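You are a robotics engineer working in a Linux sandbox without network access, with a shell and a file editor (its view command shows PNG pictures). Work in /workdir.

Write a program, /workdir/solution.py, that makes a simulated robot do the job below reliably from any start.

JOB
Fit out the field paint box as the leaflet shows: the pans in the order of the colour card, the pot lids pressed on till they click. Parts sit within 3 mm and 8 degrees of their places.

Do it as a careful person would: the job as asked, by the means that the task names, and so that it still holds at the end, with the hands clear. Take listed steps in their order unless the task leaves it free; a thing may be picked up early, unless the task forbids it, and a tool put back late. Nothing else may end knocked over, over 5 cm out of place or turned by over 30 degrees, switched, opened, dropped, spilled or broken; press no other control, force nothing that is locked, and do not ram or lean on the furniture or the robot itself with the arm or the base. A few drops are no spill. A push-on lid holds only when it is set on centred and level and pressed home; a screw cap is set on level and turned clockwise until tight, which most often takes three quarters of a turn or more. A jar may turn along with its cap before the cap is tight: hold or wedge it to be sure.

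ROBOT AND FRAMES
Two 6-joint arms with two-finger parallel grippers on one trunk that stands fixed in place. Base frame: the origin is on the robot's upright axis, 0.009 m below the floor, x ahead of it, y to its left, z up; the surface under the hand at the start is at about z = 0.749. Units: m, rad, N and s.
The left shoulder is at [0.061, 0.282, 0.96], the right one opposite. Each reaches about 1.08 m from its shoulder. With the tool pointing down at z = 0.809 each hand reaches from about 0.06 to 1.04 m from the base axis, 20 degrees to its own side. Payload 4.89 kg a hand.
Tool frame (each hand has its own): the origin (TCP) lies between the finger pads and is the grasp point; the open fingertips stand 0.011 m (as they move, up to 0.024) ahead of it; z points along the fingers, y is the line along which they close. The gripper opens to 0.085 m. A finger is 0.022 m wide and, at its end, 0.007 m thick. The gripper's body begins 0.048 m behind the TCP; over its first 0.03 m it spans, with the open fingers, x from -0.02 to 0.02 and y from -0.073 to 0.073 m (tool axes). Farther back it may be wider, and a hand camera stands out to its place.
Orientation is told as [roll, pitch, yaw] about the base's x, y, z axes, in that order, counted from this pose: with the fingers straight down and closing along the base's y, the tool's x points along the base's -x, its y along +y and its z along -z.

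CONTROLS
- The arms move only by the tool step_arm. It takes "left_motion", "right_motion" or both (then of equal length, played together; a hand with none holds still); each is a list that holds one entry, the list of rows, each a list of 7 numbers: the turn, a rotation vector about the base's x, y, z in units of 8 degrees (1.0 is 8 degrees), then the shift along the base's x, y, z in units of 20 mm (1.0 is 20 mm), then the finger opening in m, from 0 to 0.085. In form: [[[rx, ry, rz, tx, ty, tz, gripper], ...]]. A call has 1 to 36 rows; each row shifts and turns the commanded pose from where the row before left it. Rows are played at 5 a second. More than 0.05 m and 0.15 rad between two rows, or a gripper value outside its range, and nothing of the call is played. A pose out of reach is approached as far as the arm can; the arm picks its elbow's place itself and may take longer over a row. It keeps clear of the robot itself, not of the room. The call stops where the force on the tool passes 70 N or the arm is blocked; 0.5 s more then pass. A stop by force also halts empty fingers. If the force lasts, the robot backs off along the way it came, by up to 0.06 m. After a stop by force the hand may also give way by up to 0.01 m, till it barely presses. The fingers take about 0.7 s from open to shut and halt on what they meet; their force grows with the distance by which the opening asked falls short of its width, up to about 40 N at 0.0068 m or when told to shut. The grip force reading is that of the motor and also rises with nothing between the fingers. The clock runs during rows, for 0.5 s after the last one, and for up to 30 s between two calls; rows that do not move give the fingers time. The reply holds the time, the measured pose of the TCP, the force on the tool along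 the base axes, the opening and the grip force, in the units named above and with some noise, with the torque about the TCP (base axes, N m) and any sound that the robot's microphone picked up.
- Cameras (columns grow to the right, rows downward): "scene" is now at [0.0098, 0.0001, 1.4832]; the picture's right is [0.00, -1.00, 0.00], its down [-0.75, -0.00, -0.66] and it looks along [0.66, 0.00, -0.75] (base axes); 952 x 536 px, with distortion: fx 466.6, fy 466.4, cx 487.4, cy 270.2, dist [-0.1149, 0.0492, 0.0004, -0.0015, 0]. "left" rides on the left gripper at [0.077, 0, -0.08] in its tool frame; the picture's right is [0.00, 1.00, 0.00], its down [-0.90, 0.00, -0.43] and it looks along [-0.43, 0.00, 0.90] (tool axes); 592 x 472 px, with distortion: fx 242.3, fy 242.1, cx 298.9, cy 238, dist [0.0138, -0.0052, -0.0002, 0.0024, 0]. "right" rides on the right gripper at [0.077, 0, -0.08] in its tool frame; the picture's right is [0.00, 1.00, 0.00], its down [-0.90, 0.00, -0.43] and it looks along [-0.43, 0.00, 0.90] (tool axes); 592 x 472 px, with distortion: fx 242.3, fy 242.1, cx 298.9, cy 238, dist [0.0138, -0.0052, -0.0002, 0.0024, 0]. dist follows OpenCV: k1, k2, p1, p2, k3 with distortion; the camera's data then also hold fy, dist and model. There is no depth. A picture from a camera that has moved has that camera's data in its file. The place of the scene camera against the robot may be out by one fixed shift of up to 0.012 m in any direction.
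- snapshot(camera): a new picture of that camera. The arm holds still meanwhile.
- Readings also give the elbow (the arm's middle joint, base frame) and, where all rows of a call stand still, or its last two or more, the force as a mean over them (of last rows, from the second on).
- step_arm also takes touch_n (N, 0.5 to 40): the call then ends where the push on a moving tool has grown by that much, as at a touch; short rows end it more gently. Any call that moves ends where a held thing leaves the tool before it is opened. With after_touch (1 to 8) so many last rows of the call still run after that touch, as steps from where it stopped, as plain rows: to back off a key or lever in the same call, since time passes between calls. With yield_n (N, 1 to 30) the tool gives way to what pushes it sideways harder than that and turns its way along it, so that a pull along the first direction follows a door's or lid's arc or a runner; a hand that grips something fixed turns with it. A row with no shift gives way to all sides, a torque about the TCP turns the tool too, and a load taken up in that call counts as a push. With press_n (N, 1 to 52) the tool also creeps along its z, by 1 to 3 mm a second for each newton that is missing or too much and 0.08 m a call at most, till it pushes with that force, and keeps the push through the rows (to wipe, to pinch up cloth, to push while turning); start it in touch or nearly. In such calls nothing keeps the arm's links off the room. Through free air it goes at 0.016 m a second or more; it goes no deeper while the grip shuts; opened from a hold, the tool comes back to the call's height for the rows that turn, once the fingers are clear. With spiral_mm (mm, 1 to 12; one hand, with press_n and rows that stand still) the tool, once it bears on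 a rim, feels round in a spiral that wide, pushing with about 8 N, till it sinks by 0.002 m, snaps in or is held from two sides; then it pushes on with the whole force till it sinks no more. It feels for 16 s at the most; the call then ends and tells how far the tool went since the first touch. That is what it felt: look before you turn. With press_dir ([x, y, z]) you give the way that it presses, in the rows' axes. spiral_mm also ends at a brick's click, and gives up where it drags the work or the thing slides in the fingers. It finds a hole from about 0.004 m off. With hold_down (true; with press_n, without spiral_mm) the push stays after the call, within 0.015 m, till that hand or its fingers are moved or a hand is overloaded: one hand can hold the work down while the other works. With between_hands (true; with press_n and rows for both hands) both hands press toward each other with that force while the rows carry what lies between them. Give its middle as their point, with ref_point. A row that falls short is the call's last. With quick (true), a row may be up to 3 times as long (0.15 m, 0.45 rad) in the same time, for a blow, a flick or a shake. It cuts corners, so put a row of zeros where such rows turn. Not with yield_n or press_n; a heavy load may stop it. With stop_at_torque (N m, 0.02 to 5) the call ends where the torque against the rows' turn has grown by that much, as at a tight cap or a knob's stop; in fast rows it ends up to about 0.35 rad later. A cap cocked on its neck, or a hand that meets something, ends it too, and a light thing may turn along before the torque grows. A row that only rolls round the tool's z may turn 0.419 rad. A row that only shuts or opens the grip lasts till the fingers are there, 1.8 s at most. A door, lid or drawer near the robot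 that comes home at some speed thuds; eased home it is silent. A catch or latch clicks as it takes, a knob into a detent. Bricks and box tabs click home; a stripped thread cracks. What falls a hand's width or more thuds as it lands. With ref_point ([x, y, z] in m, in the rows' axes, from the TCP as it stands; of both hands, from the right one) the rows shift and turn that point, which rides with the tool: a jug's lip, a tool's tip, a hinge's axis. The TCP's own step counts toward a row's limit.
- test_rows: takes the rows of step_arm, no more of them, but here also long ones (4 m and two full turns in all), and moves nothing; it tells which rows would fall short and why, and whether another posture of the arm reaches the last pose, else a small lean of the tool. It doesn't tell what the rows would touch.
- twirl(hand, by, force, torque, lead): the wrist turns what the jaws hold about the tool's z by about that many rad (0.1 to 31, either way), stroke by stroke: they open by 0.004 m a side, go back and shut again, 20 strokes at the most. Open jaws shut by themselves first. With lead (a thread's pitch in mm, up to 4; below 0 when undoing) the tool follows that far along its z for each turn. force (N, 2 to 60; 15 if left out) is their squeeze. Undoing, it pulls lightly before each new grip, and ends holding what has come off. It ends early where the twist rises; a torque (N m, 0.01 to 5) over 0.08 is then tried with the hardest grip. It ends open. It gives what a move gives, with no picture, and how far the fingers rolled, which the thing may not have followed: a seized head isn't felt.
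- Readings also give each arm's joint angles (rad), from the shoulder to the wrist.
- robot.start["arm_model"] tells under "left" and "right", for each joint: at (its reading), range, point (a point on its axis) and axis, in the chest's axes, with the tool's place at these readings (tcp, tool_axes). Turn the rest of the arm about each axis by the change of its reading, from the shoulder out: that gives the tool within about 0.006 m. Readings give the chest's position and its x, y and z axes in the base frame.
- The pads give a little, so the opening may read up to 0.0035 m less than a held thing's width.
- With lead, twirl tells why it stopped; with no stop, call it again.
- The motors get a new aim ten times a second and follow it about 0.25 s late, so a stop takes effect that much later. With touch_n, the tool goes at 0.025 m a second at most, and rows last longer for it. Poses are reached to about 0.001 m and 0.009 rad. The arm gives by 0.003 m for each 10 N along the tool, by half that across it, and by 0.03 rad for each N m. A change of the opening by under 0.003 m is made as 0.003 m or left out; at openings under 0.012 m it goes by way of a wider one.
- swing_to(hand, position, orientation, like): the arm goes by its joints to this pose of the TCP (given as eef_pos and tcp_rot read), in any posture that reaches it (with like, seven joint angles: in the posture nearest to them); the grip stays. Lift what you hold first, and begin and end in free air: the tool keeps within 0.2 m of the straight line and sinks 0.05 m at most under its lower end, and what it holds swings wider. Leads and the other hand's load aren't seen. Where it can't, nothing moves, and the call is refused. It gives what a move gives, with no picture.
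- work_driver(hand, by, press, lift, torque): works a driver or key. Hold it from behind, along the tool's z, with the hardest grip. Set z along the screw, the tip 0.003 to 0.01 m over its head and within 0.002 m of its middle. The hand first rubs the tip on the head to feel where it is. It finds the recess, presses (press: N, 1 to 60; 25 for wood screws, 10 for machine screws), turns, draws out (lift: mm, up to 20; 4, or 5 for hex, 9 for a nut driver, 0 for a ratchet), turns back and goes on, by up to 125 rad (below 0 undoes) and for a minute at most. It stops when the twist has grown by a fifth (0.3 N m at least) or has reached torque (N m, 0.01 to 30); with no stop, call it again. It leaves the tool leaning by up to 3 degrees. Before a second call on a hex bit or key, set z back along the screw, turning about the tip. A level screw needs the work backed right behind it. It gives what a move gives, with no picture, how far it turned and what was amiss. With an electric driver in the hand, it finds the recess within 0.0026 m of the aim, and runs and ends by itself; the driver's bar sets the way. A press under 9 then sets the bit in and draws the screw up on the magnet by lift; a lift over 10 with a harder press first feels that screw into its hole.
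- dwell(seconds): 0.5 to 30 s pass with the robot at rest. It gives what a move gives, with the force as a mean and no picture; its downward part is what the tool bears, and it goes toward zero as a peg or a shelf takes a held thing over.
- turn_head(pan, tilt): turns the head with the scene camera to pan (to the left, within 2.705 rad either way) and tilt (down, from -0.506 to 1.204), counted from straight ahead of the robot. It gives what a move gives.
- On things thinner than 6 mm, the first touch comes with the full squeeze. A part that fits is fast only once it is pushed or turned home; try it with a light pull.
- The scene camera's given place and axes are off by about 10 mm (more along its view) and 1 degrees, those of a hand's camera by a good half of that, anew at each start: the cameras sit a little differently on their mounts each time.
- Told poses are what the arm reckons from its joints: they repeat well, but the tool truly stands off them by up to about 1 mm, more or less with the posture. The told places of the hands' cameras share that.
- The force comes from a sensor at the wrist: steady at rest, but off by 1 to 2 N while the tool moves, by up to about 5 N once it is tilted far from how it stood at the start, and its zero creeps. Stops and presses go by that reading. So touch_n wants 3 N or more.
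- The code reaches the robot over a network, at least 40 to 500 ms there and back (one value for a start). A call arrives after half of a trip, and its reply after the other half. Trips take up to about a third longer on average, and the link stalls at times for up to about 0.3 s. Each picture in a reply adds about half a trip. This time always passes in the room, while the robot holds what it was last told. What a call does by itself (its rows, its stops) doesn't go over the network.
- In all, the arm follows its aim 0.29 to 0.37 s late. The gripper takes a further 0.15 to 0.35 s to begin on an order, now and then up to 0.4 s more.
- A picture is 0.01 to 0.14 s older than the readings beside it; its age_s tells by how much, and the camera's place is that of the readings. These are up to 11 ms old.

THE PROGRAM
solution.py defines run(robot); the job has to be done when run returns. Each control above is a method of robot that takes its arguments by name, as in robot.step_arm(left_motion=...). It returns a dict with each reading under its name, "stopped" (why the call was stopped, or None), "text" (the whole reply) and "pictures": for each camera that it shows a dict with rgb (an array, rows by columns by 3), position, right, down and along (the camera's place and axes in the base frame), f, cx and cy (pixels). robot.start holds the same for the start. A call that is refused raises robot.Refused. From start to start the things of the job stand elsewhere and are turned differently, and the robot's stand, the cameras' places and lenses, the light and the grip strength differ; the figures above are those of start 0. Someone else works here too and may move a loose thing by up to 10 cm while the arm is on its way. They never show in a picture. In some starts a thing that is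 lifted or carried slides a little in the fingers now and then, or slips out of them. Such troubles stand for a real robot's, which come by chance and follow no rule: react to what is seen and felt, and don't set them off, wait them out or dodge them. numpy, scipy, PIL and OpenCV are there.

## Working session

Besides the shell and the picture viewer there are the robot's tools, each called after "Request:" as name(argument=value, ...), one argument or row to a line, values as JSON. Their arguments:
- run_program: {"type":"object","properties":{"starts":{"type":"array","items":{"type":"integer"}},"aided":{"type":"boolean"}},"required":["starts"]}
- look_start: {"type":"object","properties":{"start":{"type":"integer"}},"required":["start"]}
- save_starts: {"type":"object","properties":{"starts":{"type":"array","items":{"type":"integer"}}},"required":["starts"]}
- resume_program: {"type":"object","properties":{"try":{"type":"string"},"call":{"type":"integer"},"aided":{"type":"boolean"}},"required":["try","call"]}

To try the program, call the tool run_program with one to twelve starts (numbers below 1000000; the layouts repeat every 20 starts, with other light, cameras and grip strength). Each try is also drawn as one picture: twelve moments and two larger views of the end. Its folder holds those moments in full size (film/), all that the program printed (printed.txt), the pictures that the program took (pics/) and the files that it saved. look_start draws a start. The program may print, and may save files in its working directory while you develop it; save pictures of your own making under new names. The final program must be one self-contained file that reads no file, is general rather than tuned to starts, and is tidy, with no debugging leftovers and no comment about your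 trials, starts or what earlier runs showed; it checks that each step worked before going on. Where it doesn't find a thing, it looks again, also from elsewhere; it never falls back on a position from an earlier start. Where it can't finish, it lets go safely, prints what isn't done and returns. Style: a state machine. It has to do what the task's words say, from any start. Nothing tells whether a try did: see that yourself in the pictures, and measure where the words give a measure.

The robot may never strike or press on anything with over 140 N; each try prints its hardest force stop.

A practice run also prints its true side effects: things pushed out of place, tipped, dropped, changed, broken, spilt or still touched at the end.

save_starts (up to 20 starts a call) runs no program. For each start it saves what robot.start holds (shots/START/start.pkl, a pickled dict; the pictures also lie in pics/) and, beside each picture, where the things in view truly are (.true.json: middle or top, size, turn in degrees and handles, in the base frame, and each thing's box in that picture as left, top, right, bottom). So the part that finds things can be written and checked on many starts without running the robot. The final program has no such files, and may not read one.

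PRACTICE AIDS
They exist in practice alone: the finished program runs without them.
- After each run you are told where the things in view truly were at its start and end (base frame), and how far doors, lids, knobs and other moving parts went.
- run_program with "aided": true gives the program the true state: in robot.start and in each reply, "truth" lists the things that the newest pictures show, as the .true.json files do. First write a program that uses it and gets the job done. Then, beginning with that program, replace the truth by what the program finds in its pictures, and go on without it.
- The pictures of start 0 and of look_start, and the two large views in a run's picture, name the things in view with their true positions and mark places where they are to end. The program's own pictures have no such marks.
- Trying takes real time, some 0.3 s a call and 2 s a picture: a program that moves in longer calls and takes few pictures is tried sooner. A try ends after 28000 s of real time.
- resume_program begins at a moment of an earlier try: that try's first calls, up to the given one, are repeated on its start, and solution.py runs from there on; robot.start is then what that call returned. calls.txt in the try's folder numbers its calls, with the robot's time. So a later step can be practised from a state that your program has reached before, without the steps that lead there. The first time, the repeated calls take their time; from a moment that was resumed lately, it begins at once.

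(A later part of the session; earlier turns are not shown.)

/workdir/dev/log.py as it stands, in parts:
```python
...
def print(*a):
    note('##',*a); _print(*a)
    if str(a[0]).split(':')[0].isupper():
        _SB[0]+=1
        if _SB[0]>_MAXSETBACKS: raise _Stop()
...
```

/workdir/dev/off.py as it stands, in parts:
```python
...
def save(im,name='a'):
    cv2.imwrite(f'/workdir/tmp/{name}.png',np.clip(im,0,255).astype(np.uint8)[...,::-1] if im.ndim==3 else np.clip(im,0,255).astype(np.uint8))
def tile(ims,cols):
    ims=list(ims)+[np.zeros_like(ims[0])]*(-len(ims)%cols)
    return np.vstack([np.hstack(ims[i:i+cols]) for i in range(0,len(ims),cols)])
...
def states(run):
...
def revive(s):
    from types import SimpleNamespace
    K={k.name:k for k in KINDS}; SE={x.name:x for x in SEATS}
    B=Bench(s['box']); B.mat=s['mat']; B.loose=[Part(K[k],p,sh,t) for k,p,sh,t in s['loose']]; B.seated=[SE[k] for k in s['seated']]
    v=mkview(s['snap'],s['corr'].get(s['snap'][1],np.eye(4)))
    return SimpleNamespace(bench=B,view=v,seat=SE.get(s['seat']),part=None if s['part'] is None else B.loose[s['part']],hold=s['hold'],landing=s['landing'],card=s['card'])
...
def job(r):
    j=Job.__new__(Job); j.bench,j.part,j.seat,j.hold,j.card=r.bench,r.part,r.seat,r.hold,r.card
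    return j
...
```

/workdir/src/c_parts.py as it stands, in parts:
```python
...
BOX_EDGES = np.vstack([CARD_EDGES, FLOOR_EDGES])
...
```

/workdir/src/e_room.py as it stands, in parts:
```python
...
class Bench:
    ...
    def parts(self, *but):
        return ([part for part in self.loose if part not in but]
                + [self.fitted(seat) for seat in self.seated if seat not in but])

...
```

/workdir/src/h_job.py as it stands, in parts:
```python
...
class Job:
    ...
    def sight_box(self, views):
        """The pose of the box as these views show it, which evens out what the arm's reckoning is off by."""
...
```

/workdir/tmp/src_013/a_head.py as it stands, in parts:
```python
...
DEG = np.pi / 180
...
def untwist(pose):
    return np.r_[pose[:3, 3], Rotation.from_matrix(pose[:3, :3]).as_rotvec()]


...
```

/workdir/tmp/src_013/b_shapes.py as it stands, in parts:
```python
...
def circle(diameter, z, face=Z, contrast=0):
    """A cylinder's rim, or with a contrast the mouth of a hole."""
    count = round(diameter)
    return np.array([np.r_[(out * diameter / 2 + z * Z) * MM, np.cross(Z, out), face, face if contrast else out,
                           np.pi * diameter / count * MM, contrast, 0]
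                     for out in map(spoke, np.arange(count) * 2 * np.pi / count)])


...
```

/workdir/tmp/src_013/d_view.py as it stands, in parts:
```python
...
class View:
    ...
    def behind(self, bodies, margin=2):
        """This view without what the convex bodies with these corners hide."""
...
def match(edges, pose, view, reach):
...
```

Request:
run_program(
  starts=[1,2,4,5,6,7,8,10],
)

```text
start 1: the program ran to its end; ended at 801 s after 425 calls; force stops 0; side effects: none; picture: runs/016_start1/film.png
truly, at the start (base frame, m): pan rail middle [0.662, 0.306, 0.749], turned 38.0 degrees; pan rail middle [0.706, -0.349, 0.749], turned -98.0 degrees; yellow watercolour pan middle [0.517, -0.272, 0.752], turned -112.0 degrees; orange watercolour pan middle [0.473, 0.317, 0.752], turned -172.0 degrees; red watercolour pan middle [0.36, -0.289, 0.743], turned -71.0 degrees; pink watercolour pan middle [0.471, 0.138, 0.752], turned 159.0 degrees; purple watercolour pan middle [0.4, 0.008, 0.743], turned 119.0 degrees; blue watercolour pan middle [0.445, -0.429, 0.752], turned 77.0 degrees; teal watercolour pan middle [0.56, 0.352, 0.752], turned 95.0 degrees; green watercolour pan middle [0.39, -0.41, 0.75], turned 130.0 degrees; beige watercolour pan middle [0.558, 0.285, 0.752], turned -89.0 degrees; brown watercolour pan middle [0.385, -0.133, 0.743], turned 161.0 degrees; grey watercolour pan middle [0.421, -0.325, 0.752], turned -29.0 degrees; black watercolour pan middle [0.397, 0.077, 0.743], turned -30.0 degrees; water pot middle [0.628, 0.137, 0.759], turned -102.0 degrees; water pot middle [0.625, -0.452, 0.759], turned 87.0 degrees
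truly, at the end (base frame, m): pan rail middle [0.577, -0.019, 0.755], turned 85.0 degrees; pan rail middle [0.517, -0.014, 0.755], turned -95.0 degrees; yellow watercolour pan middle [0.584, 0.046, 0.761], turned -95.0 degrees; orange watercolour pan middle [0.581, 0.019, 0.761], turned -95.0 degrees; red watercolour pan middle [0.579, -0.006, 0.761], turned 85.0 degrees; pink watercolour pan middle [0.577, -0.032, 0.761], turned -96.0 degrees; purple watercolour pan middle [0.574, -0.058, 0.761], turned -95.0 degrees; blue watercolour pan middle [0.572, -0.084, 0.761], turned 85.0 degrees; teal watercolour pan middle [0.523, 0.051, 0.761], turned -95.0 degrees; green watercolour pan middle [0.52, 0.024, 0.761], turned -95.0 degrees; beige watercolour pan middle [0.517, -0.002, 0.761], turned 85.0 degrees; brown watercolour pan middle [0.516, -0.027, 0.761], turned -95.0 degrees; grey watercolour pan middle [0.513, -0.053, 0.761], turned 85.0 degrees; black watercolour pan middle [0.511, -0.079, 0.761], turned 85.0 degrees; water pot middle [0.566, -0.148, 0.765], turned -5.0 degrees; water pot middle [0.505, -0.144, 0.765], turned 175.0 degrees
The paint box is fitted out.
real 669 cpu 59

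start 2: the program ran to its end; ended at 744 s after 397 calls; force stops 0; side effects: none; picture: runs/016_start2/film.png
truly, at the start (base frame, m): pan rail middle [0.829, 0.197, 0.759], turned 165.0 degrees; pan rail middle [0.73, -0.468, 0.759], turned -5.0 degrees; yellow watercolour pan middle [0.44, -0.307, 0.753], turned 65.0 degrees; orange watercolour pan middle [0.677, 0.203, 0.762], turned 171.0 degrees; red watercolour pan middle [0.447, -0.164, 0.753], turned -153.0 degrees; pink watercolour pan middle [0.465, 0.038, 0.753], turned 139.0 degrees; purple watercolour pan middle [0.665, 0.068, 0.762], turned -9.0 degrees; blue watercolour pan middle [0.445, -0.097, 0.753], turned -169.0 degrees; teal watercolour pan middle [0.676, 0.264, 0.762], turned -166.0 degrees; green watercolour pan middle [0.621, -0.48, 0.762], turned -23.0 degrees; beige watercolour pan middle [0.524, 0.149, 0.762], turned -111.0 degrees; brown watercolour pan middle [0.414, -0.399, 0.753], turned -176.0 degrees; grey watercolour pan middle [0.523, -0.357, 0.762], turned -83.0 degrees; black watercolour pan middle [0.588, 0.276, 0.762], turned -165.0 degrees; water pot middle [0.789, 0.275, 0.769], turned -140.0 degrees; water pot middle [0.683, -0.331, 0.769], turned -72.0 degrees
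truly, at the end (base frame, m): pan rail middle [0.642, -0.073, 0.765], turned -96.0 degrees; pan rail middle [0.581, -0.066, 0.765], turned 84.0 degrees; yellow watercolour pan middle [0.648, -0.008, 0.771], turned 84.0 degrees; orange watercolour pan middle [0.646, -0.034, 0.771], turned -96.0 degrees; red watercolour pan middle [0.643, -0.06, 0.771], turned -97.0 degrees; pink watercolour pan middle [0.64, -0.086, 0.771], turned -96.0 degrees; purple watercolour pan middle [0.637, -0.112, 0.771], turned 84.0 degrees; blue watercolour pan middle [0.635, -0.137, 0.771], turned -96.0 degrees; teal watercolour pan middle [0.588, -0.002, 0.771], turned -96.0 degrees; green watercolour pan middle [0.585, -0.027, 0.771], turned 83.0 degrees; beige watercolour pan middle [0.582, -0.053, 0.771], turned -96.0 degrees; brown watercolour pan middle [0.579, -0.078, 0.771], turned -96.0 degrees; grey watercolour pan middle [0.576, -0.105, 0.771], turned 83.0 degrees; black watercolour pan middle [0.573, -0.13, 0.771], turned -96.0 degrees; water pot middle [0.566, -0.195, 0.775], turned -96.0 degrees; water pot middle [0.627, -0.201, 0.775], turned -6.0 degrees
The paint box is fitted out.
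real 621 cpu 55

start 4: the program ran to its end; ended at 841 s after 423 calls; force stops 0; side effects: none; picture: runs/016_start4/film.png
truly, at the start (base frame, m): pan rail middle [0.823, 0.23, 0.755], turned 152.0 degrees; pan rail middle [0.708, -0.305, 0.755], turned -98.0 degrees; yellow watercolour pan middle [0.395, -0.395, 0.749], turned -90.0 degrees; orange watercolour pan middle [0.669, 0.364, 0.758], turned 127.0 degrees; red watercolour pan middle [0.482, -0.195, 0.758], turned -135.0 degrees; pink watercolour pan middle [0.443, 0.109, 0.749], turned -102.0 degrees; purple watercolour pan middle [0.527, 0.315, 0.758], turned -91.0 degrees; blue watercolour pan middle [0.452, -0.127, 0.753], turned -73.0 degrees; teal watercolour pan middle [0.502, 0.172, 0.758], turned -137.0 degrees; green watercolour pan middle [0.652, -0.33, 0.758], turned -50.0 degrees; beige watercolour pan middle [0.575, 0.302, 0.758], turned -21.0 degrees; brown watercolour pan middle [0.433, -0.02, 0.749], turned -146.0 degrees; grey watercolour pan middle [0.545, -0.296, 0.758], turned -115.0 degrees; black watercolour pan middle [0.556, 0.227, 0.758], turned 13.0 degrees; water pot middle [0.786, 0.144, 0.765], turned 175.0 degrees; water pot middle [0.641, -0.234, 0.765], turned -88.0 degrees
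truly, at the end (base frame, m): pan rail middle [0.625, -0.003, 0.761], turned -95.0 degrees; pan rail middle [0.565, 0.002, 0.761], turned -95.0 degrees; yellow watercolour pan middle [0.632, 0.062, 0.767], turned 85.0 degrees; orange watercolour pan middle [0.629, 0.036, 0.767], turned -95.0 degrees; red watercolour pan middle [0.627, 0.01, 0.767], turned -95.0 degrees; pink watercolour pan middle [0.624, -0.016, 0.767], turned -95.0 degrees; purple watercolour pan middle [0.622, -0.041, 0.767], turned -95.0 degrees; blue watercolour pan middle [0.619, -0.067, 0.767], turned 85.0 degrees; teal watercolour pan middle [0.571, 0.067, 0.767], turned -95.0 degrees; green watercolour pan middle [0.568, 0.041, 0.767], turned 85.0 degrees; beige watercolour pan middle [0.566, 0.015, 0.767], turned 85.0 degrees; brown watercolour pan middle [0.563, -0.01, 0.767], turned -95.0 degrees; grey watercolour pan middle [0.562, -0.036, 0.767], turned -95.0 degrees; black watercolour pan middle [0.559, -0.063, 0.767], turned 85.0 degrees; water pot middle [0.553, -0.127, 0.771], turned -95.0 degrees; water pot middle [0.614, -0.132, 0.771], turned -5.0 degrees
PICK: the fingers did not close on the pan
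The paint box is fitted out.
real 719 cpu 64

start 5: the program ran to its end; ended at 821 s after 504 calls; force stops 0; side effects: none; picture: runs/016_start5/film.png
truly, at the start (base frame, m): pan rail middle [0.591, 0.397, 0.763], turned 42.0 degrees; pan rail middle [0.673, -0.213, 0.763], turned 37.0 degrees; yellow watercolour pan middle [0.31, 0.034, 0.757], turned -2.0 degrees; orange watercolour pan middle [0.467, 0.344, 0.766], turned 26.0 degrees; red watercolour pan middle [0.403, -0.312, 0.766], turned 179.0 degrees; pink watercolour pan middle [0.265, 0.241, 0.757], turned 56.0 degrees; purple watercolour pan middle [0.295, -0.029, 0.757], turned 4.0 degrees; blue watercolour pan middle [0.506, -0.122, 0.766], turned 49.0 degrees; teal watercolour pan middle [0.283, 0.112, 0.757], turned 76.0 degrees; green watercolour pan middle [0.569, -0.248, 0.766], turned 177.0 degrees; beige watercolour pan middle [0.249, 0.445, 0.757], turned 14.0 degrees; brown watercolour pan middle [0.446, -0.148, 0.766], turned -180.0 degrees; grey watercolour pan middle [0.356, -0.2, 0.763], turned -74.0 degrees; black watercolour pan middle [0.293, 0.34, 0.762], turned -53.0 degrees; water pot middle [0.493, 0.3, 0.773], turned -91.0 degrees; water pot middle [0.678, -0.084, 0.773], turned 34.0 degrees
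truly, at the end (base frame, m): pan rail middle [0.474, 0.136, 0.769], turned 96.0 degrees; pan rail middle [0.414, 0.129, 0.769], turned 96.0 degrees; yellow watercolour pan middle [0.467, 0.201, 0.775], turned 96.0 degrees; orange watercolour pan middle [0.47, 0.175, 0.775], turned -84.0 degrees; red watercolour pan middle [0.472, 0.148, 0.775], turned -84.0 degrees; pink watercolour pan middle [0.475, 0.122, 0.775], turned 96.0 degrees; purple watercolour pan middle [0.478, 0.097, 0.775], turned 96.0 degrees; blue watercolour pan middle [0.482, 0.071, 0.775], turned 96.0 degrees; teal watercolour pan middle [0.407, 0.194, 0.775], turned 96.0 degrees; green watercolour pan middle [0.41, 0.168, 0.775], turned -83.0 degrees; beige watercolour pan middle [0.412, 0.142, 0.775], turned 96.0 degrees; brown watercolour pan middle [0.415, 0.117, 0.775], turned -84.0 degrees; grey watercolour pan middle [0.418, 0.091, 0.775], turned 96.0 degrees; black watercolour pan middle [0.42, 0.064, 0.775], turned -84.0 degrees; water pot middle [0.427, 0.0, 0.779], turned 6.0 degrees; water pot middle [0.488, 0.007, 0.779], turned 96.0 degrees
The paint box is fitted out.
real 679 cpu 60

start 6: the program ran to its end; ended at 839 s after 421 calls; force stops 0; side effects: none; picture: runs/016_start6/film.png
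truly, at the start (base frame, m): pan rail middle [0.683, 0.308, 0.75], turned -89.0 degrees; pan rail middle [0.661, -0.385, 0.75], turned -96.0 degrees; yellow watercolour pan middle [0.494, -0.43, 0.753], turned 18.0 degrees; orange watercolour pan middle [0.354, -0.092, 0.744], turned 27.0 degrees; red watercolour pan middle [0.49, -0.209, 0.753], turned -5.0 degrees; pink watercolour pan middle [0.364, 0.114, 0.744], turned -25.0 degrees; purple watercolour pan middle [0.424, 0.205, 0.753], turned 178.0 degrees; blue watercolour pan middle [0.354, -0.164, 0.744], turned -136.0 degrees; teal watercolour pan middle [0.51, 0.327, 0.753], turned 178.0 degrees; green watercolour pan middle [0.429, -0.339, 0.753], turned -56.0 degrees; beige watercolour pan middle [0.377, 0.167, 0.744], turned -38.0 degrees; brown watercolour pan middle [0.319, -0.289, 0.744], turned -72.0 degrees; grey watercolour pan middle [0.375, -0.38, 0.753], turned -2.0 degrees; black watercolour pan middle [0.391, 0.293, 0.744], turned -42.0 degrees; water pot middle [0.727, 0.117, 0.76], turned -67.0 degrees; water pot middle [0.647, -0.265, 0.76], turned 173.0 degrees
truly, at the end (base frame, m): pan rail middle [0.541, 0.002, 0.756], turned 84.0 degrees; pan rail middle [0.481, 0.009, 0.756], turned -96.0 degrees; yellow watercolour pan middle [0.549, 0.066, 0.762], turned 83.0 degrees; orange watercolour pan middle [0.546, 0.041, 0.762], turned 84.0 degrees; red watercolour pan middle [0.543, 0.015, 0.762], turned 84.0 degrees; pink watercolour pan middle [0.54, -0.011, 0.762], turned 83.0 degrees; purple watercolour pan middle [0.537, -0.036, 0.762], turned -96.0 degrees; blue watercolour pan middle [0.534, -0.062, 0.762], turned -97.0 degrees; teal watercolour pan middle [0.489, 0.073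, 0.762], turned -97.0 degrees; green watercolour pan middle [0.486, 0.048, 0.762], turned 84.0 degrees; beige watercolour pan middle [0.483, 0.021, 0.762], turned 84.0 degrees; brown watercolour pan middle [0.48, -0.004, 0.762], turned 84.0 degrees; grey watercolour pan middle [0.477, -0.03, 0.762], turned 83.0 degrees; black watercolour pan middle [0.474, -0.056, 0.762], turned 84.0 degrees; water pot middle [0.466, -0.121, 0.766], turned -6.0 degrees; water pot middle [0.527, -0.127, 0.766], turned -97.0 degrees
PICK: the fingers did not close on the pan
The paint box is fitted out.
real 685 cpu 59

start 7: the program ran to its end; ended at 1214 s after 638 calls; force stops 0; side effects: none; picture: runs/016_start7/film.png
truly, at the start (base frame, m): pan rail middle [0.698, 0.419, 0.743], turned 7.0 degrees; pan rail middle [0.826, -0.223, 0.743], turned -178.0 degrees; yellow watercolour pan middle [0.481, -0.189, 0.737], turned 134.0 degrees; orange watercolour pan middle [0.486, 0.269, 0.746], turned 86.0 degrees; red watercolour pan middle [0.688, -0.349, 0.746], turned 23.0 degrees; pink watercolour pan middle [0.461, 0.15, 0.74], turned 38.0 degrees; purple watercolour pan middle [0.511, 0.407, 0.746], turned 154.0 degrees; blue watercolour pan middle [0.558, -0.168, 0.746], turned 93.0 degrees; teal watercolour pan middle [0.469, 0.067, 0.737], turned 99.0 degrees; green watercolour pan middle [0.597, -0.239, 0.746], turned -38.0 degrees; beige watercolour pan middle [0.578, 0.405, 0.746], turned -54.0 degrees; brown watercolour pan middle [0.443, 0.111, 0.737], turned 111.0 degrees; grey watercolour pan middle [0.626, -0.33, 0.746], turned -149.0 degrees; black watercolour pan middle [0.454, 0.321, 0.742], turned 73.0 degrees; water pot middle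 [0.731, 0.292, 0.753], turned 155.0 degrees; water pot middle [0.855, -0.155, 0.753], turned 170.0 degrees
truly, at the end (base frame, m): pan rail middle [0.579, 0.065, 0.749], turned 96.0 degrees; pan rail middle [0.64, 0.073, 0.749], turned -84.0 degrees; yellow watercolour pan middle [0.632, 0.138, 0.755], turned -84.0 degrees; orange watercolour pan middle [0.635, 0.112, 0.755], turned 96.0 degrees; red watercolour pan middle [0.638, 0.085, 0.755], turned 96.0 degrees; pink watercolour pan middle [0.641, 0.059, 0.755], turned -84.0 degrees; purple watercolour pan middle [0.644, 0.033, 0.755], turned -84.0 degrees; blue watercolour pan middle [0.647, 0.008, 0.755], turned -84.0 degrees; teal watercolour pan middle [0.572, 0.129, 0.755], turned -83.0 degrees; green watercolour pan middle [0.575, 0.104, 0.755], turned 96.0 degrees; beige watercolour pan middle [0.577, 0.078, 0.755], turned 96.0 degrees; brown watercolour pan middle [0.58, 0.052, 0.755], turned -84.0 degrees; grey watercolour pan middle [0.584, 0.026, 0.755], turned -84.0 degrees; black watercolour pan middle [0.586, 0.0, 0.755], turned 96.0 degrees; water pot middle [0.594, -0.064, 0.759], turned -84.0 degrees; water pot middle [0.655, -0.057, 0.759], turned -84.0 degrees
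PICK: the rail is not where it was
PICK: the fingers met something on their way to the pan
PICK: the fingers met something on their way to the pan
PICK: the fingers met something on their way to the pan
PICK: the fingers met something on their way to the pan
INSPECT: the eraser is not as it should be
The paint box is fitted out.
real 947 cpu 84

start 8: the program ran to its end; ended at 763 s after 434 calls; force stops 0; side effects: none; picture: runs/016_start8/film.png
truly, at the start (base frame, m): pan rail middle [0.749, 0.268, 0.755], turned 75.0 degrees; pan rail middle [0.683, -0.368, 0.755], turned 134.0 degrees; yellow watercolour pan middle [0.376, -0.205, 0.749], turned 107.0 degrees; orange watercolour pan middle [0.459, 0.332, 0.758], turned 33.0 degrees; red watercolour pan middle [0.433, -0.375, 0.758], turned -164.0 degrees; pink watercolour pan middle [0.548, 0.36, 0.758], turned -153.0 degrees; purple watercolour pan middle [0.466, 0.259, 0.758], turned -110.0 degrees; blue watercolour pan middle [0.556, -0.229, 0.758], turned 46.0 degrees; teal watercolour pan middle [0.4, 0.163, 0.749], turned -37.0 degrees; green watercolour pan middle [0.531, -0.292, 0.758], turned -95.0 degrees; beige watercolour pan middle [0.392, 0.073, 0.749], turned -172.0 degrees; brown watercolour pan middle [0.397, -0.112, 0.749], turned 120.0 degrees; grey watercolour pan middle [0.439, -0.31, 0.758], turned 4.0 degrees; black watercolour pan middle [0.385, -0.008, 0.749], turned 93.0 degrees; water pot middle [0.621, 0.2, 0.765], turned -99.0 degrees; water pot middle [0.674, -0.227, 0.765], turned -157.0 degrees
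truly, at the end (base frame, m): pan rail middle [0.578, 0.04, 0.761], turned 88.0 degrees; pan rail middle [0.518, 0.043, 0.761], turned -92.0 degrees; yellow watercolour pan middle [0.581, 0.105, 0.767], turned -92.0 degrees; orange watercolour pan middle [0.58, 0.079, 0.767], turned 88.0 degrees; red watercolour pan middle [0.579, 0.053, 0.767], turned -92.0 degrees; pink watercolour pan middle [0.578, 0.028, 0.767], turned -92.0 degrees; purple watercolour pan middle [0.577, 0.001, 0.767], turned -92.0 degrees; blue watercolour pan middle [0.576, -0.024, 0.767], turned 88.0 degrees; teal watercolour pan middle [0.52, 0.108, 0.767], turned 88.0 degrees; green watercolour pan middle [0.519, 0.082, 0.767], turned -92.0 degrees; beige watercolour pan middle [0.518, 0.056, 0.767], turned -92.0 degrees; brown watercolour pan middle [0.517, 0.03, 0.767], turned -93.0 degrees; grey watercolour pan middle [0.516, 0.004, 0.767], turned 88.0 degrees; black watercolour pan middle [0.515, -0.022, 0.767], turned -92.0 degrees; water pot middle [0.513, -0.087, 0.771], turned -2.0 degrees; water pot middle [0.574, -0.089, 0.771], turned -92.0 degrees
PICK: the pan is not where it was
INSERT: the right arm stopped in row 20 (right hand): the held thing left the tool; the commanded pose is now the measured one
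The paint box is fitted out.
real 622 cpu 66

start 10: the program ran to its end; ended at 828 s after 456 calls; force stops 0; side effects: none; picture: runs/016_start10/film.png
truly, at the start (base frame, m): pan rail middle [0.83, 0.148, 0.758], turned -165.0 degrees; pan rail middle [0.811, -0.374, 0.758], turned -59.0 degrees; yellow watercolour pan middle [0.481, -0.077, 0.752], turned 23.0 degrees; orange watercolour pan middle [0.493, 0.242, 0.752], turned 95.0 degrees; red watercolour pan middle [0.475, -0.132, 0.752], turned 111.0 degrees; pink watercolour pan middle [0.636, 0.348, 0.761], turned 87.0 degrees; purple watercolour pan middle [0.558, 0.296, 0.761], turned -102.0 degrees; blue watercolour pan middle [0.667, -0.215, 0.761], turned 112.0 degrees; teal watercolour pan middle [0.485, 0.034, 0.752], turned -152.0 degrees; green watercolour pan middle [0.653, -0.33, 0.761], turned -94.0 degrees; beige watercolour pan middle [0.581, 0.245, 0.761], turned -85.0 degrees; brown watercolour pan middle [0.482, -0.202, 0.752], turned 6.0 degrees; grey watercolour pan middle [0.527, -0.352, 0.761], turned 92.0 degrees; black watercolour pan middle [0.511, 0.125, 0.752], turned -17.0 degrees; water pot middle [0.769, 0.232, 0.768], turned 113.0 degrees; water pot middle [0.755, -0.247, 0.768], turned -148.0 degrees
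truly, at the end (base frame, m): pan rail middle [0.673, -0.007, 0.764], turned -91.0 degrees; pan rail middle [0.612, -0.005, 0.764], turned 89.0 degrees; yellow watercolour pan middle [0.675, 0.058, 0.77], turned 89.0 degrees; orange watercolour pan middle [0.674, 0.032, 0.77], turned -91.0 degrees; red watercolour pan middle [0.674, 0.006, 0.77], turned -91.0 degrees; pink watercolour pan middle [0.673, -0.02, 0.77], turned 89.0 degrees; purple watercolour pan middle [0.672, -0.045, 0.77], turned -91.0 degrees; blue watercolour pan middle [0.672, -0.071, 0.77], turned -91.0 degrees; teal watercolour pan middle [0.613, 0.06, 0.77], turned -91.0 degrees; green watercolour pan middle [0.613, 0.033, 0.77], turned -91.0 degrees; beige watercolour pan middle [0.612, 0.007, 0.77], turned 89.0 degrees; brown watercolour pan middle [0.612, -0.019, 0.77], turned 89.0 degrees; grey watercolour pan middle [0.611, -0.044, 0.77], turned -91.0 degrees; black watercolour pan middle [0.611, -0.07, 0.77], turned 89.0 degrees; water pot middle [0.609, -0.135, 0.774], turned 179.0 degrees; water pot middle [0.671, -0.136, 0.774], turned -91.0 degrees
INSERT: the left arm stopped in row 8 (left hand): the held thing left the tool; the commanded pose is now the measured one
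PICK: the fingers met something on their way to the rail
INSERT: the right arm stopped in row 13 (right hand): the held thing left the tool; the commanded pose is now the measured one
The paint box is fitted out.
real 682 cpu 67
```

```bash
cd /workdir/dev && python3 s.py 016 stats | cut -c1-140
```

```text
== 016_start1
   70 found pan 0.94 [-105.37 -371.25 0.31] 31.06
   82 lowered [0.15 -0.05 1.98] [0.20 0.10 -0.10] True
   83 nudge {'yield_n': 2} [-0.07 -0.05 -1.02] [-0.80 1.10 11.70]
   212 plan pan 8 of the card right 5.26 yaw -41.56 lean 21.82 aside 5
   235 aside 0.99 [-0.02 -0.44 0.46]
   319 lowered [-0.38 0.12 3.83] [0.30 0.50 -0.90] True
   320 nudge {'yield_n': 2} [-0.28 0.18 -0.47] [0.30 -1.00 10.10]
   338 sits near pot 1 0.67 [0.01 -0.27 -0.12 -0.44 0.26 -0.91]
   401 gripped -1.20 15.10 [0.50 -0.30 0.40] [0.40 -0.00 -0.03]
   405 box 1.00 156.09 [1.36 0.83 0.29]
   410 box 1.00 191.86 [1.65 0.67 0.33]
   422 box 1.00 3255.27 [1.33 0.85 0.35]
   425 ## The paint box is fitted out.
   425 ## real 669 cpu 59
== 016_start10
   79 ## INSERT: the left arm stopped in row 8 (left hand): the held thing left the tool
   93 found rail 0.85 [141.45 130.30 17.68] 6.57
   94 plan far rail left 0.05 yaw 42.77 lean 6.57  0
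   112 touched 4.44
   112 ## PICK: the fingers met something on their way to the rail
   125 found rail 0.93 [183.99 -302.05 -2.14] 0.00
   295 ## INSERT: the right arm stopped in row 13 (right hand): the held thing left the tool
   309 found pan 1.00 [-58.23 -177.24 0.82] 0.00
   363 in hand 0.77 [0.33 -0.16 2.12 -0.02 0.05 -0.01]
   432 gripped -1.20 20.90 [-0.10 -1.10 -0.10] [0.14 0.13 0.00]
   456 ## The paint box is fitted out.
   456 ## real 682 cpu 67
== 016_start2
   373 gripped -1.60 24.10 [-0.80 -0.40 0.30] [0.17 -0.52 0.07]
   377 in hand 0.61 [0.24 -0.05 0.00 0.00 0.00 -0.01]
   397 ## The paint box is fitted out.
   397 ## real 621 cpu 55
== 016_start4
   70 found lid 1.00 [-106.95 -249.82 -3.93] 20.51
   70 found pan 0.90 [-115.25 -104.90 -3.12] 17.31
   175 plan pan 6 of the card right 0.36 yaw -70.47 lean 17.31  0
   239 gripped -4.00 0.00 [0.30 0.30 0.30] [0.55 0.35 -0.14]
   240 ## PICK: the fingers did not close on the pan
   253 found pan 0.99 [-147.23 -80.61 -7.53] 0.00
   323 lowered [-0.16 -0.17 4.20] [-0.10 0.70 0.00] True
   324 nudge {'yield_n': 2} [-0.21 -0.14 0.10] [-0.50 2.40 9.90]
   329 plan lid of the far pot right 0.26 yaw -0.42 lean 20.51  0
   331 pre 0.99 [-1.62 0.31 0.58] 0.85
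   339 lowered [0.41 0.22 8.31] [0.10 0.00 0.70] True
   340 nudge {'yield_n': 2} [0.83 0.60 4.61] [-1.10 1.10 9.00]
   343 in hand 0.70 [-0.12 0.19 -0.17 0.00 11.67 0.01]
   345 lowered [-0.32 -0.06 7.42] [-0.20 0.70 1.00] True
   346 nudge {'spiral_mm': 3} [-1.22 -0.19 1.99] [0.30 1.50 3.00]
   404 lowered [-0.23 -0.57 3.09] [0.20 1.70 -0.50] True
   405 nudge {'yield_n': 2} [-0.34 -0.40 -0.81] [-1.20 3.30 11.70]
   423 ## The paint box is fitted out.
   423 ## real 719 cpu 64
== 016_start5
   36 found pan 0.99 [-112.69 256.98 -2.85] 19.55
   70 found pan 0.96 [-107.65 -287.22 -1.70] 25.82
   117 plan pan 2 of the card left 4.61 yaw -63.96 lean 0.00 aside 0
   140 aside 0.98 [0.08 -0.51 0.50]
   248 plan pan 9 of the card left 4.87 yaw 13.98 lean 20.00 aside 2
   271 aside 0.99 [0.00 0.50 0.33]
   305 plan pan 11 of the card right 4.61 yaw 15.92 lean 7.50 aside 3
   328 aside 0.99 [0.63 -0.03 0.14]
   350 plan pan 12 of the card left 5.44 yaw 37.09 lean 20.84 aside 5
   373 aside 0.99 [-0.46 0.73 0.37]
   402 sits far pot 1 0.68 [-0.45 -0.36 -0.15 -0.95 0.97 -0.06]
   417 sits near pot 1 0.69 [-0.42 0.31 -0.27 -0.05 0.73 1.12]
   504 ## The paint box is fitted out.
   504 ## real 679 cpu 60
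== 016_start6
   70 found pan 0.87 [48.32 -400.62 1.39] 0.00
   119 gripped -4.10 0.10 [0.40 -1.00 0.40] [-0.04 0.23 0.14]
   120 ## PICK: the fingers did not close on the pan
   133 found pan 0.98 [-126.97 17.74 -8.09] 0.00
   311 sits far pot 1 0.67 [-0.56 -0.69 -0.20 -0.76 0.73 -0.16]
   359 lowered [0.29 -0.97 6.76] [0.40 -0.10 1.10] True
   360 nudge {'yield_n': 2} [0.25 -1.26 6.25] [-1.20 1.00 9.40]
   365 lowered [-0.42 -0.47 6.58] [-0.10 -0.40 0.50] True
   366 nudge {'spiral_mm': 3} [-0.03 -0.68 0.78] [0.10 0.40 0.90]
   397 gripped -1.60 24.70 [0.60 -0.40 0.50] [-0.11 -0.83 0.79]
   421 ## The paint box is fitted out.
   421 ## real 685 cpu 59
== 016_start7
   36 found pan 0.98 [-112.19 302.15 -1.87] 22.68
   36 found pan 0.85 [-124.50 132.74 -4.26] 90.00
   88 pre 0.01 [1.00 -0.97 0.02] 1.37
   88 ## PICK: the rail is not where it was
   101 found rail 0.95 [99.83 299.02 -2.33] 0.00
   110 box 0.71 1725.12 [1.33 0.08 -0.76]
   112 lowered [0.55 0.31 1.91] [0.30 0.30 0.40] True
   113 nudge {'yield_n': 2} [0.26 1.40 -0.09] [0.70 0.40 9.00]
   116 box 0.70 1893.73 [1.16 0.51 -0.61]
   122 paint [[1.00 50.87] [0.00 112.87]] [90.00 90.00]
   124 plan None left 12.38 yaw -140.91 lean 55.00 aside 0
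   126 pre 0.92 [-2.02 0.40 -0.02] 0.73
   127 touched 9.85
   127 ## PICK: the fingers met something on their way to the pan
   140 found pan 0.94 [-123.69 132.02 -5.34] 90.00
   146 paint [[1.00 55.33] [0.05 113.39]] [90.00 90.00]
   148 plan None left 12.46 yaw -140.90 lean 55.00 aside 0
   150 pre 0.92 [-2.07 0.55 -0.02] 0.39
   151 touched 15.15
   151 ## PICK: the fingers met something on their way to the pan
   164 found pan 0.95 [-123.58 132.01 -5.35] 90.00
   170 paint [[1.00 60.10] [0.03 113.01]] [90.00 90.00]
   172 plan None left 12.06 yaw -140.97 lean 55.00 aside 0
   174 pre 0.94 [-2.36 0.65 -0.02] 0.47
   175 touched 14.55
   175 ## PICK: the fingers met something on their way to the pan
   188 found pan 0.95 [-123.63 132.22 -5.10] 90.00
   194 paint [[1.00 59.96] [0.02 113.34]] [90.00 90.00]
   196 plan None left 12.58 yaw -141.07 lean 55.00 aside 0
   198 pre 0.94 [-2.30 0.52 -0.02] 0.31
   199 touched 14.83
   199 ## PICK: the fingers met something on their way to the pan
   212 forgot pan [-145.91 94.59 -8.62]
   212 found pan 0.99 [-139.32 97.58 -7.69] 0.00
   212 found pan 0.96 [-123.65 132.11 -5.31] 90.00
   218 paint [[1.00 55.82] [0.03 113.91]] [90.00 90.00]
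   220 plan None left 12.69 yaw 38.70 lean 0.00 aside 0
   243 aside 0.93 [-0.12 -0.44 0.50]
   249 paint [[0.67 102.26] [0.07 104.70]] [90.00 90.00]
   251 plan None left 7.33 yaw -90.19 lean 55.00 aside 0
   253 pre 1.00 [-1.87 -0.48 -0.03] 0.19
   274 aside 0.99 [2.93 0.23 -0.03]
   329 box 0.73 2937.12 [0.72 0.43 -0.27]
   343 box 0.74 2684.22 [0.82 0.65 -0.31]
   373 box 0.81 1313.52 [1.50 0.65 -0.31]
   403 box 0.73 1760.08 [1.25 0.39 -0.63]
   408 box 0.74 1980.02 [1.12 0.50 -0.79]
   417 box 0.70 2031.16 [1.20 0.17 -0.69]
   422 box 0.74 2240.95 [1.25 0.10 -0.81]
   439 plan pan 12 of the card left 0.50 yaw 71.98 lean 22.68  0
   449 lowered [0.28 0.11 1.90] [0.40 0.20 1.40] True
   450 nudge {'yield_n': 2} [0.31 -0.25 0.40] [-1.00 1.90 9.60]
   480 lowered [-0.16 0.54 6.99] [-0.10 0.60 -0.10] True
   481 nudge {'yield_n': 2} [0.68 1.83 0.79] [0.70 1.40 9.70]
   484 box 0.74 1344.35 [0.46 -0.76 -1.15]
   515 box 0.74 1280.54 [0.62 -0.51 -1.13]
   517 lowered [0.95 -0.37 5.12] [0.40 -0.70 0.90] True
   518 nudge {'yield_n': 2} [1.36 -0.44 4.42] [0.20 -0.80 10.40]
   521 in hand 0.90 [0.04 -0.22 -0.27 0.03 -16.52 -0.00]
   521 box 0.74 1380.29 [0.37 -0.59 -0.97]
   523 lowered [0.05 0.12 8.02] [0.50 0.10 1.30] True
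   524 nudge {'spiral_mm': 3} [1.70 0.50 -0.43] [0.20 1.10 1.90]
   528 box 0.81 1661.37 [0.52 -0.97 -1.38]
   534 box 0.81 1662.62 [0.71 -0.94 -1.42]
   534 sits lid of the near pot 1 0.89 [1.89 1.67 0.41 0.75 0.61 0.26]
   546 box 1.00 3384.83 [1.43 0.93 0.09]
   567 gripped -1.20 17.40 [-0.90 -0.10 2.90] [0.12 0.10 0.37]
   571 in hand 0.81 [-0.68 -0.31 1.91 -0.01 0.04 0.12]
   573 lowered [0.23 0.50 3.40] [-0.60 0.10 0.70] True
   574 nudge {'yield_n': 2} [1.04 0.85 1.90] [0.20 2.30 9.60]
   579 lowered [0.64 -0.77 1.76] [0.40 0.20 1.00] True
   580 nudge {'spiral_mm': 3} [4.76 2.37 -4.54] [0.40 0.50 -0.80]
   595 sits brush 4 0.87 [0.96 -1.17 1.72 0.40 0.00 0.06]
   595 sits eraser 4 0.96 [-0.43 0.68 1.00 -5.98 0.36 0.05]
   595 ## INSPECT: the eraser is not as it should be
   608 found eraser 0.98 [-61.55 -94.52 7.72] 13.23
   609 plan eraser right 0.67 yaw 6.85 lean 13.23  0
   619 lowered [-0.03 -0.29 3.28] [-0.40 1.00 0.10] True
   620 nudge {'yield_n': 2} [-0.68 0.01 -0.52] [0.20 -0.60 6.50]
   638 ## The paint box is fitted out.
   638 ## real 947 cpu 84
== 016_start8
   118 pre 0.01 [-0.49 -0.23 -0.00] 7.51
   118 ## PICK: the pan is not where it was
   131 found pan 1.00 [-4.45 290.58 0.39] 0.00
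   258 ## INSERT: the right arm stopped in row 20 (right hand): the held thing left the tool
   273 found pan 0.99 [-24.56 8.67 14.69] 0.00
   409 gripped -1.30 17.00 [0.80 -0.40 -0.20] [0.31 -0.15 0.35]
   415 lowered [-0.04 0.74 3.32] [0.80 -1.10 1.00] True
   416 nudge {'yield_n': 2} [-0.09 0.42 0.12] [-0.40 0.90 11.00]
   434 ## The paint box is fitted out.
   434 ## real 622 cpu 66
click 16 mean [26.    0.3   0.02 -0.16 -5.26  1.78 25.66] sd [6.   0.35 0.44 0.37 2.01 3.62 6.29] min0 20.0
in brush 8 mean [ 0.73 -0.1   0.02  0.    0.    0.01  0.09] sd [0.02 0.14 0.11 0.   0.   0.01 0.19] min0 0.7
in eraser 10 mean [ 0.8   0.    0.03  0.1  -0.    0.01  0.07] sd [0.07 0.3  0.21 0.67 0.01 0.01 0.09] min0 0.61
in lid 19 mean [ 0.77 -0.21 -0.03 -0.09  0.   -0.25  0.  ] sd [0.05 0.16 0.13 0.21 0.01 4.63 0.  ] min0 0.7
in other 2 mean [ 0.77  0.11 -0.51  0.19  0.    0.01 -0.01] sd [0.08 0.2  0.   0.19 0.   0.01 0.01] min0 0.7
in pan 101 mean [ 0.91 -0.01  0.02  0.04 -0.   -0.01 -0.01] sd [0.06 0.33 0.28 0.2  0.01 0.01 0.1 ] min0 0.76
in pot 16 mean [ 0.78 -0.03  0.07  0.13  0.    0.01  0.  ] sd [0.03 0.38 0.27 0.51 0.01 0.01 0.06] min0 0.73
in rail 16 mean [ 0.91 -0.11 -0.05  0.   -0.   -0.01  0.03] sd [0.03 0.32 0.37 0.01 0.01 0.06 0.11] min0 0.8
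lid touch 16 mean [ 0.08 -0.08  1.69] sd [0.35 0.27 0.37] min0 -0.43
low brush 8 mean [ 0.04 -0.12  0.67] sd [0.51 0.37 0.73] min0 -0.55
low eraser 10 mean [ 0.23 -0.22  1.35] sd [0.31 0.49 1.68] min0 -0.23
low lid 19 mean [ 0.22 -0.    3.44] sd [0.35 0.43 2.53] min0 -0.53
low pan 96 mean [ 0.23  0.08 -0.07] sd [0.34 0.38 0.54] min0 -0.63
low pot 16 mean [-0.09 -0.1   0.94] sd [0.32 0.34 2.09] min0 -0.79
low rail 16 mean [ 0.07  0.19 -0.01] sd [0.26 0.3  0.81] min0 -0.3
pre brush 8 mean [ 0.77 -0.03 -0.06 -0.09  0.33] sd [0.04 0.26 0.2  0.02 0.13] min0 0.72
pre eraser 9 mean [ 0.97  0.33 -0.07 -0.1   0.38] sd [0.01 0.29 0.36 0.07 0.27] min0 0.95
pre lid 16 mean [ 0.99 -0.07  0.06  0.07  0.33] sd [0.01 0.49 0.24 0.14 0.17] min0 0.96
pre other 6 mean [ 0.94 -1.78  0.28 -0.02  0.36] sd [0.03 0.78 0.39 0.01 0.21] min0 0.92
pre pan 106 mean [ 0.98  0.02  0.03 -0.    0.31] sd [0.1  0.32 0.27 0.09 0.83] min0 0.01
pre pot 16 mean [ 0.84  0.02  0.12 -0.06  0.27] sd [0.02 0.25 0.16 0.04 0.22] min0 0.8
pre rail 19 mean [ 0.87  0.14 -0.01 -0.11  0.24] sd [0.21 0.38 0.31 0.23 0.29] min0 0.01
sits1 brush 8 mean [ 0.84  0.04  0.02  0.22 -0.55  0.    0.21] sd [0.02 0.41 0.41 0.28 0.1  0.   0.28] min0 0.82
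sits1 eraser 9 mean [ 0.85 -0.24 -0.16  0.39 -0.24  0.01  0.35] sd [0.05 0.58 0.46 0.36 0.99 0.09 0.83] min0 0.75
sits1 lid 16 mean [0.95 0.28 0.4  0.3  0.35 0.36 0.  ] sd [0.03 0.49 0.83 0.19 0.39 0.38 0.23] min0 0.89
sits1 pan 96 mean [ 0.97  0.2  -0.09  0.13  0.23  0.   -0.01] sd [0.04 0.28 0.49 0.11 0.53 0.08 0.26] min0 0.79
sits1 pot 16 mean [ 0.75 -0.14 -0.26 -0.05 -0.61  0.46  0.25] sd [0.06 0.31 0.58 0.15 0.33 0.53 0.84] min0 0.67
sits1 rail 16 mean [ 0.92  0.03 -0.12 -0.29 -0.07 -0.02  0.02] sd [0.03 0.24 0.31 0.21 0.11 0.25 0.09] min0 0.87
sits2 brush 9 mean [ 0.88  0.37 -0.42  1.26  0.15  0.    0.19] sd [0.01 0.42 0.63 0.21 0.18 0.   0.22] min0 0.87
sits2 eraser 9 mean [ 0.95  0.04  0.09  0.09 -0.35  0.32 -0.15] sd [0.01 0.29 0.39 0.4  2.01 0.19 0.15] min0 0.92
sits2 lid 19 mean [ 0.96  0.44 -0.05  0.67 -1.77  1.38  0.04] sd [0.01 0.22 0.28 0.26 0.51 0.47 0.27] min0 0.94
sits2 pan 108 mean [ 0.98  0.11  0.05  0.03  0.2  -0.13 -0.  ] sd [0.01 0.42 0.47 0.24 0.26 0.31 0.19] min0 0.94
```

View /workdir/tmp/a.png

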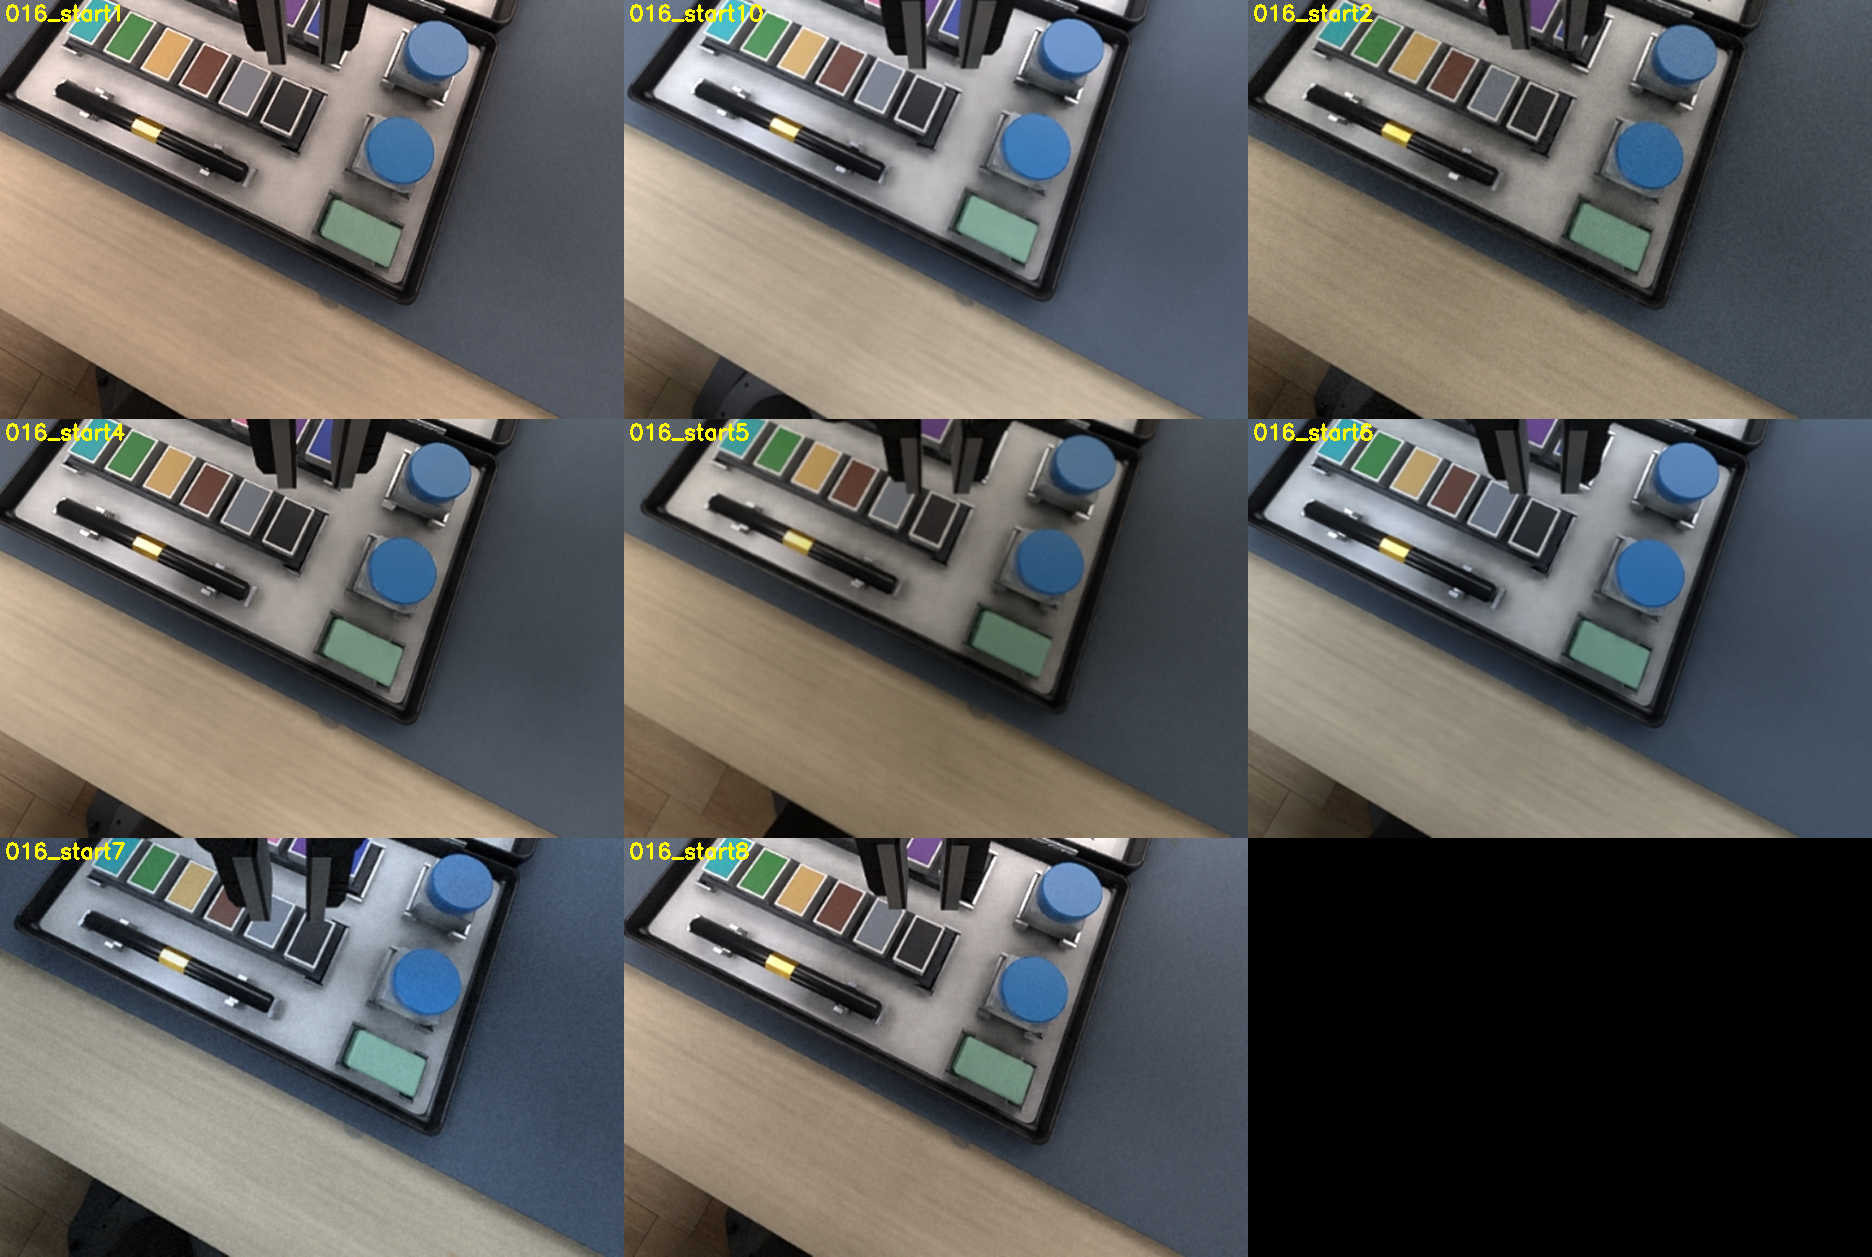

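```bash
cd /workdir/dev && export OMP_NUM_THREADS=1 && grep -E 'calibrated| box ' ../runs/016_start7/notes.txt | head -24; grep calibrated ../runs/016_start[1248]/notes.txt | cut -d/ -f3-; cat > t16.py <<'E'
from off import *
S=states('016_start7'); ims=[]
for n in (110,116,528,126,150):
    r=revive(S[n]); j=job(r)
    v=r.view; im=((v.rgb/255)**.75*255).astype(np.uint8); im=cv2.resize(im,None,fx=2,fy=2,interpolation=cv2.INTER_CUBIC)
    if n in (110,116,528):
        box=j.sight_box([v]); v=v.behind([p.body for p in r.bench.parts()]); M=[match(BOX_EDGES,box,v,1.5)]
    else: M=[match(p.kind.edges,p.pose,v,1.5) for p in r.bench.loose]
    for m in M:
      for p,d in zip(m.pixels,m.distinct*np.clip(1.8-abs(m.offsets),0,1)): cv2.circle(im,tuple(((p+.5)*2).astype(int).tolist()),2,(255-255*d,255*d,0),-1)
    ims.append(cv2.resize(im[::-1,::-1],None,fx=.75,fy=.75,interpolation=cv2.INTER_AREA))
save(tile([ims[0],ims[2],ims[3],ims[4]],2))
print({k:untwist(c)*np.repeat([1000,1/DEG],3) for k,c in S[110]['corr'].items()})
E
python3 t16.py
```

```text
18 calibrated [600.47 32.86 744.97] 7.21
36 calibrated [600.39 33.74 744.90] 6.62
36 box 0.97 15707.06 [0.06 0.01 0.13]
52 calibrated [599.38 32.41 745.08] 6.84
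70 calibrated [599.28 32.75 745.25] 6.59
70 box 0.98 15048.10 [0.04 0.06 0.10]
79 box 1.00 2716.91 [0.21 0.12 -0.16]
84 box 0.99 2871.31 [0.31 0.10 -0.12]
101 box 0.88 815.93 [1.08 0.65 -0.14]
110 box 0.71 1725.12 [1.33 0.08 -0.76]
116 box 0.70 1893.73 [1.16 0.51 -0.61]
140 box 0.92 1716.62 [0.14 0.23 -0.31]
164 box 0.90 1724.60 [0.26 0.19 -0.25]
188 box 0.92 1737.03 [0.29 0.36 -0.28]
212 box 0.91 1703.91 [0.25 0.19 -0.23]
284 box 0.99 2209.93 [0.06 0.01 0.06]
289 box 0.99 2342.94 [-0.14 -0.01 -0.14]
299 box 0.77 2603.55 [0.71 1.14 -0.25]
304 box 0.83 2594.86 [0.79 0.94 -0.05]
314 box 0.99 2640.08 [0.12 0.08 -0.07]
319 box 0.99 2763.47 [0.13 0.13 0.15]
329 box 0.73 2937.12 [0.72 0.43 -0.27]
334 box 0.83 2911.85 [1.24 0.13 -0.37]
343 box 0.74 2684.22 [0.82 0.65 -0.31]
016_start1/notes.txt:18 calibrated [529.53 -48.83 751.44] -5.34
016_start1/notes.txt:36 calibrated [529.52 -48.99 751.48] -5.22
016_start1/notes.txt:52 calibrated [528.43 -49.88 751.08] -5.21
016_start1/notes.txt:70 calibrated [528.42 -49.71 751.12] -5.30
016_start2/notes.txt:18 calibrated [591.76 -102.04 761.73] -5.95
016_start2/notes.txt:37 calibrated [591.87 -101.41 761.65] -6.34
016_start2/notes.txt:53 calibrated [592.01 -101.84 762.00] -5.98
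016_start2/notes.txt:71 calibrated [592.06 -101.31 761.99] -6.34
016_start4/notes.txt:18 calibrated [577.19 -32.40 756.75] -5.19
016_start4/notes.txt:36 calibrated [577.14 -32.64 756.84] -5.03
016_start4/notes.txt:52 calibrated [576.53 -32.36 756.53] -5.17
016_start4/notes.txt:70 calibrated [576.54 -32.64 756.46] -5.00
016_start8/notes.txt:18 calibrated [531.79 9.49 757.20] -2.34
016_start8/notes.txt:36 calibrated [531.78 9.28 757.23] -2.20
016_start8/notes.txt:52 calibrated [532.02 10.54 757.71] -2.36
016_start8/notes.txt:70 calibrated [532.02 10.22 757.68] -2.17
box 0.6681673335708751 1796.349440602659 [ 1.32  0.33 -0.69]
box 0.7030367124391075 1893.7304641551627 [ 1.16  0.51 -0.61]
box 0.8129928101087347 1661.3681729269538 [ 0.52 -0.97 -1.38]
{'left': array([-4.62, -0.11,  4.66, -0.78, -0.04,  0.52]), 'right': array([-6.51,  8.81,  4.42, -0.01,  0.28, -0.  ])}
```

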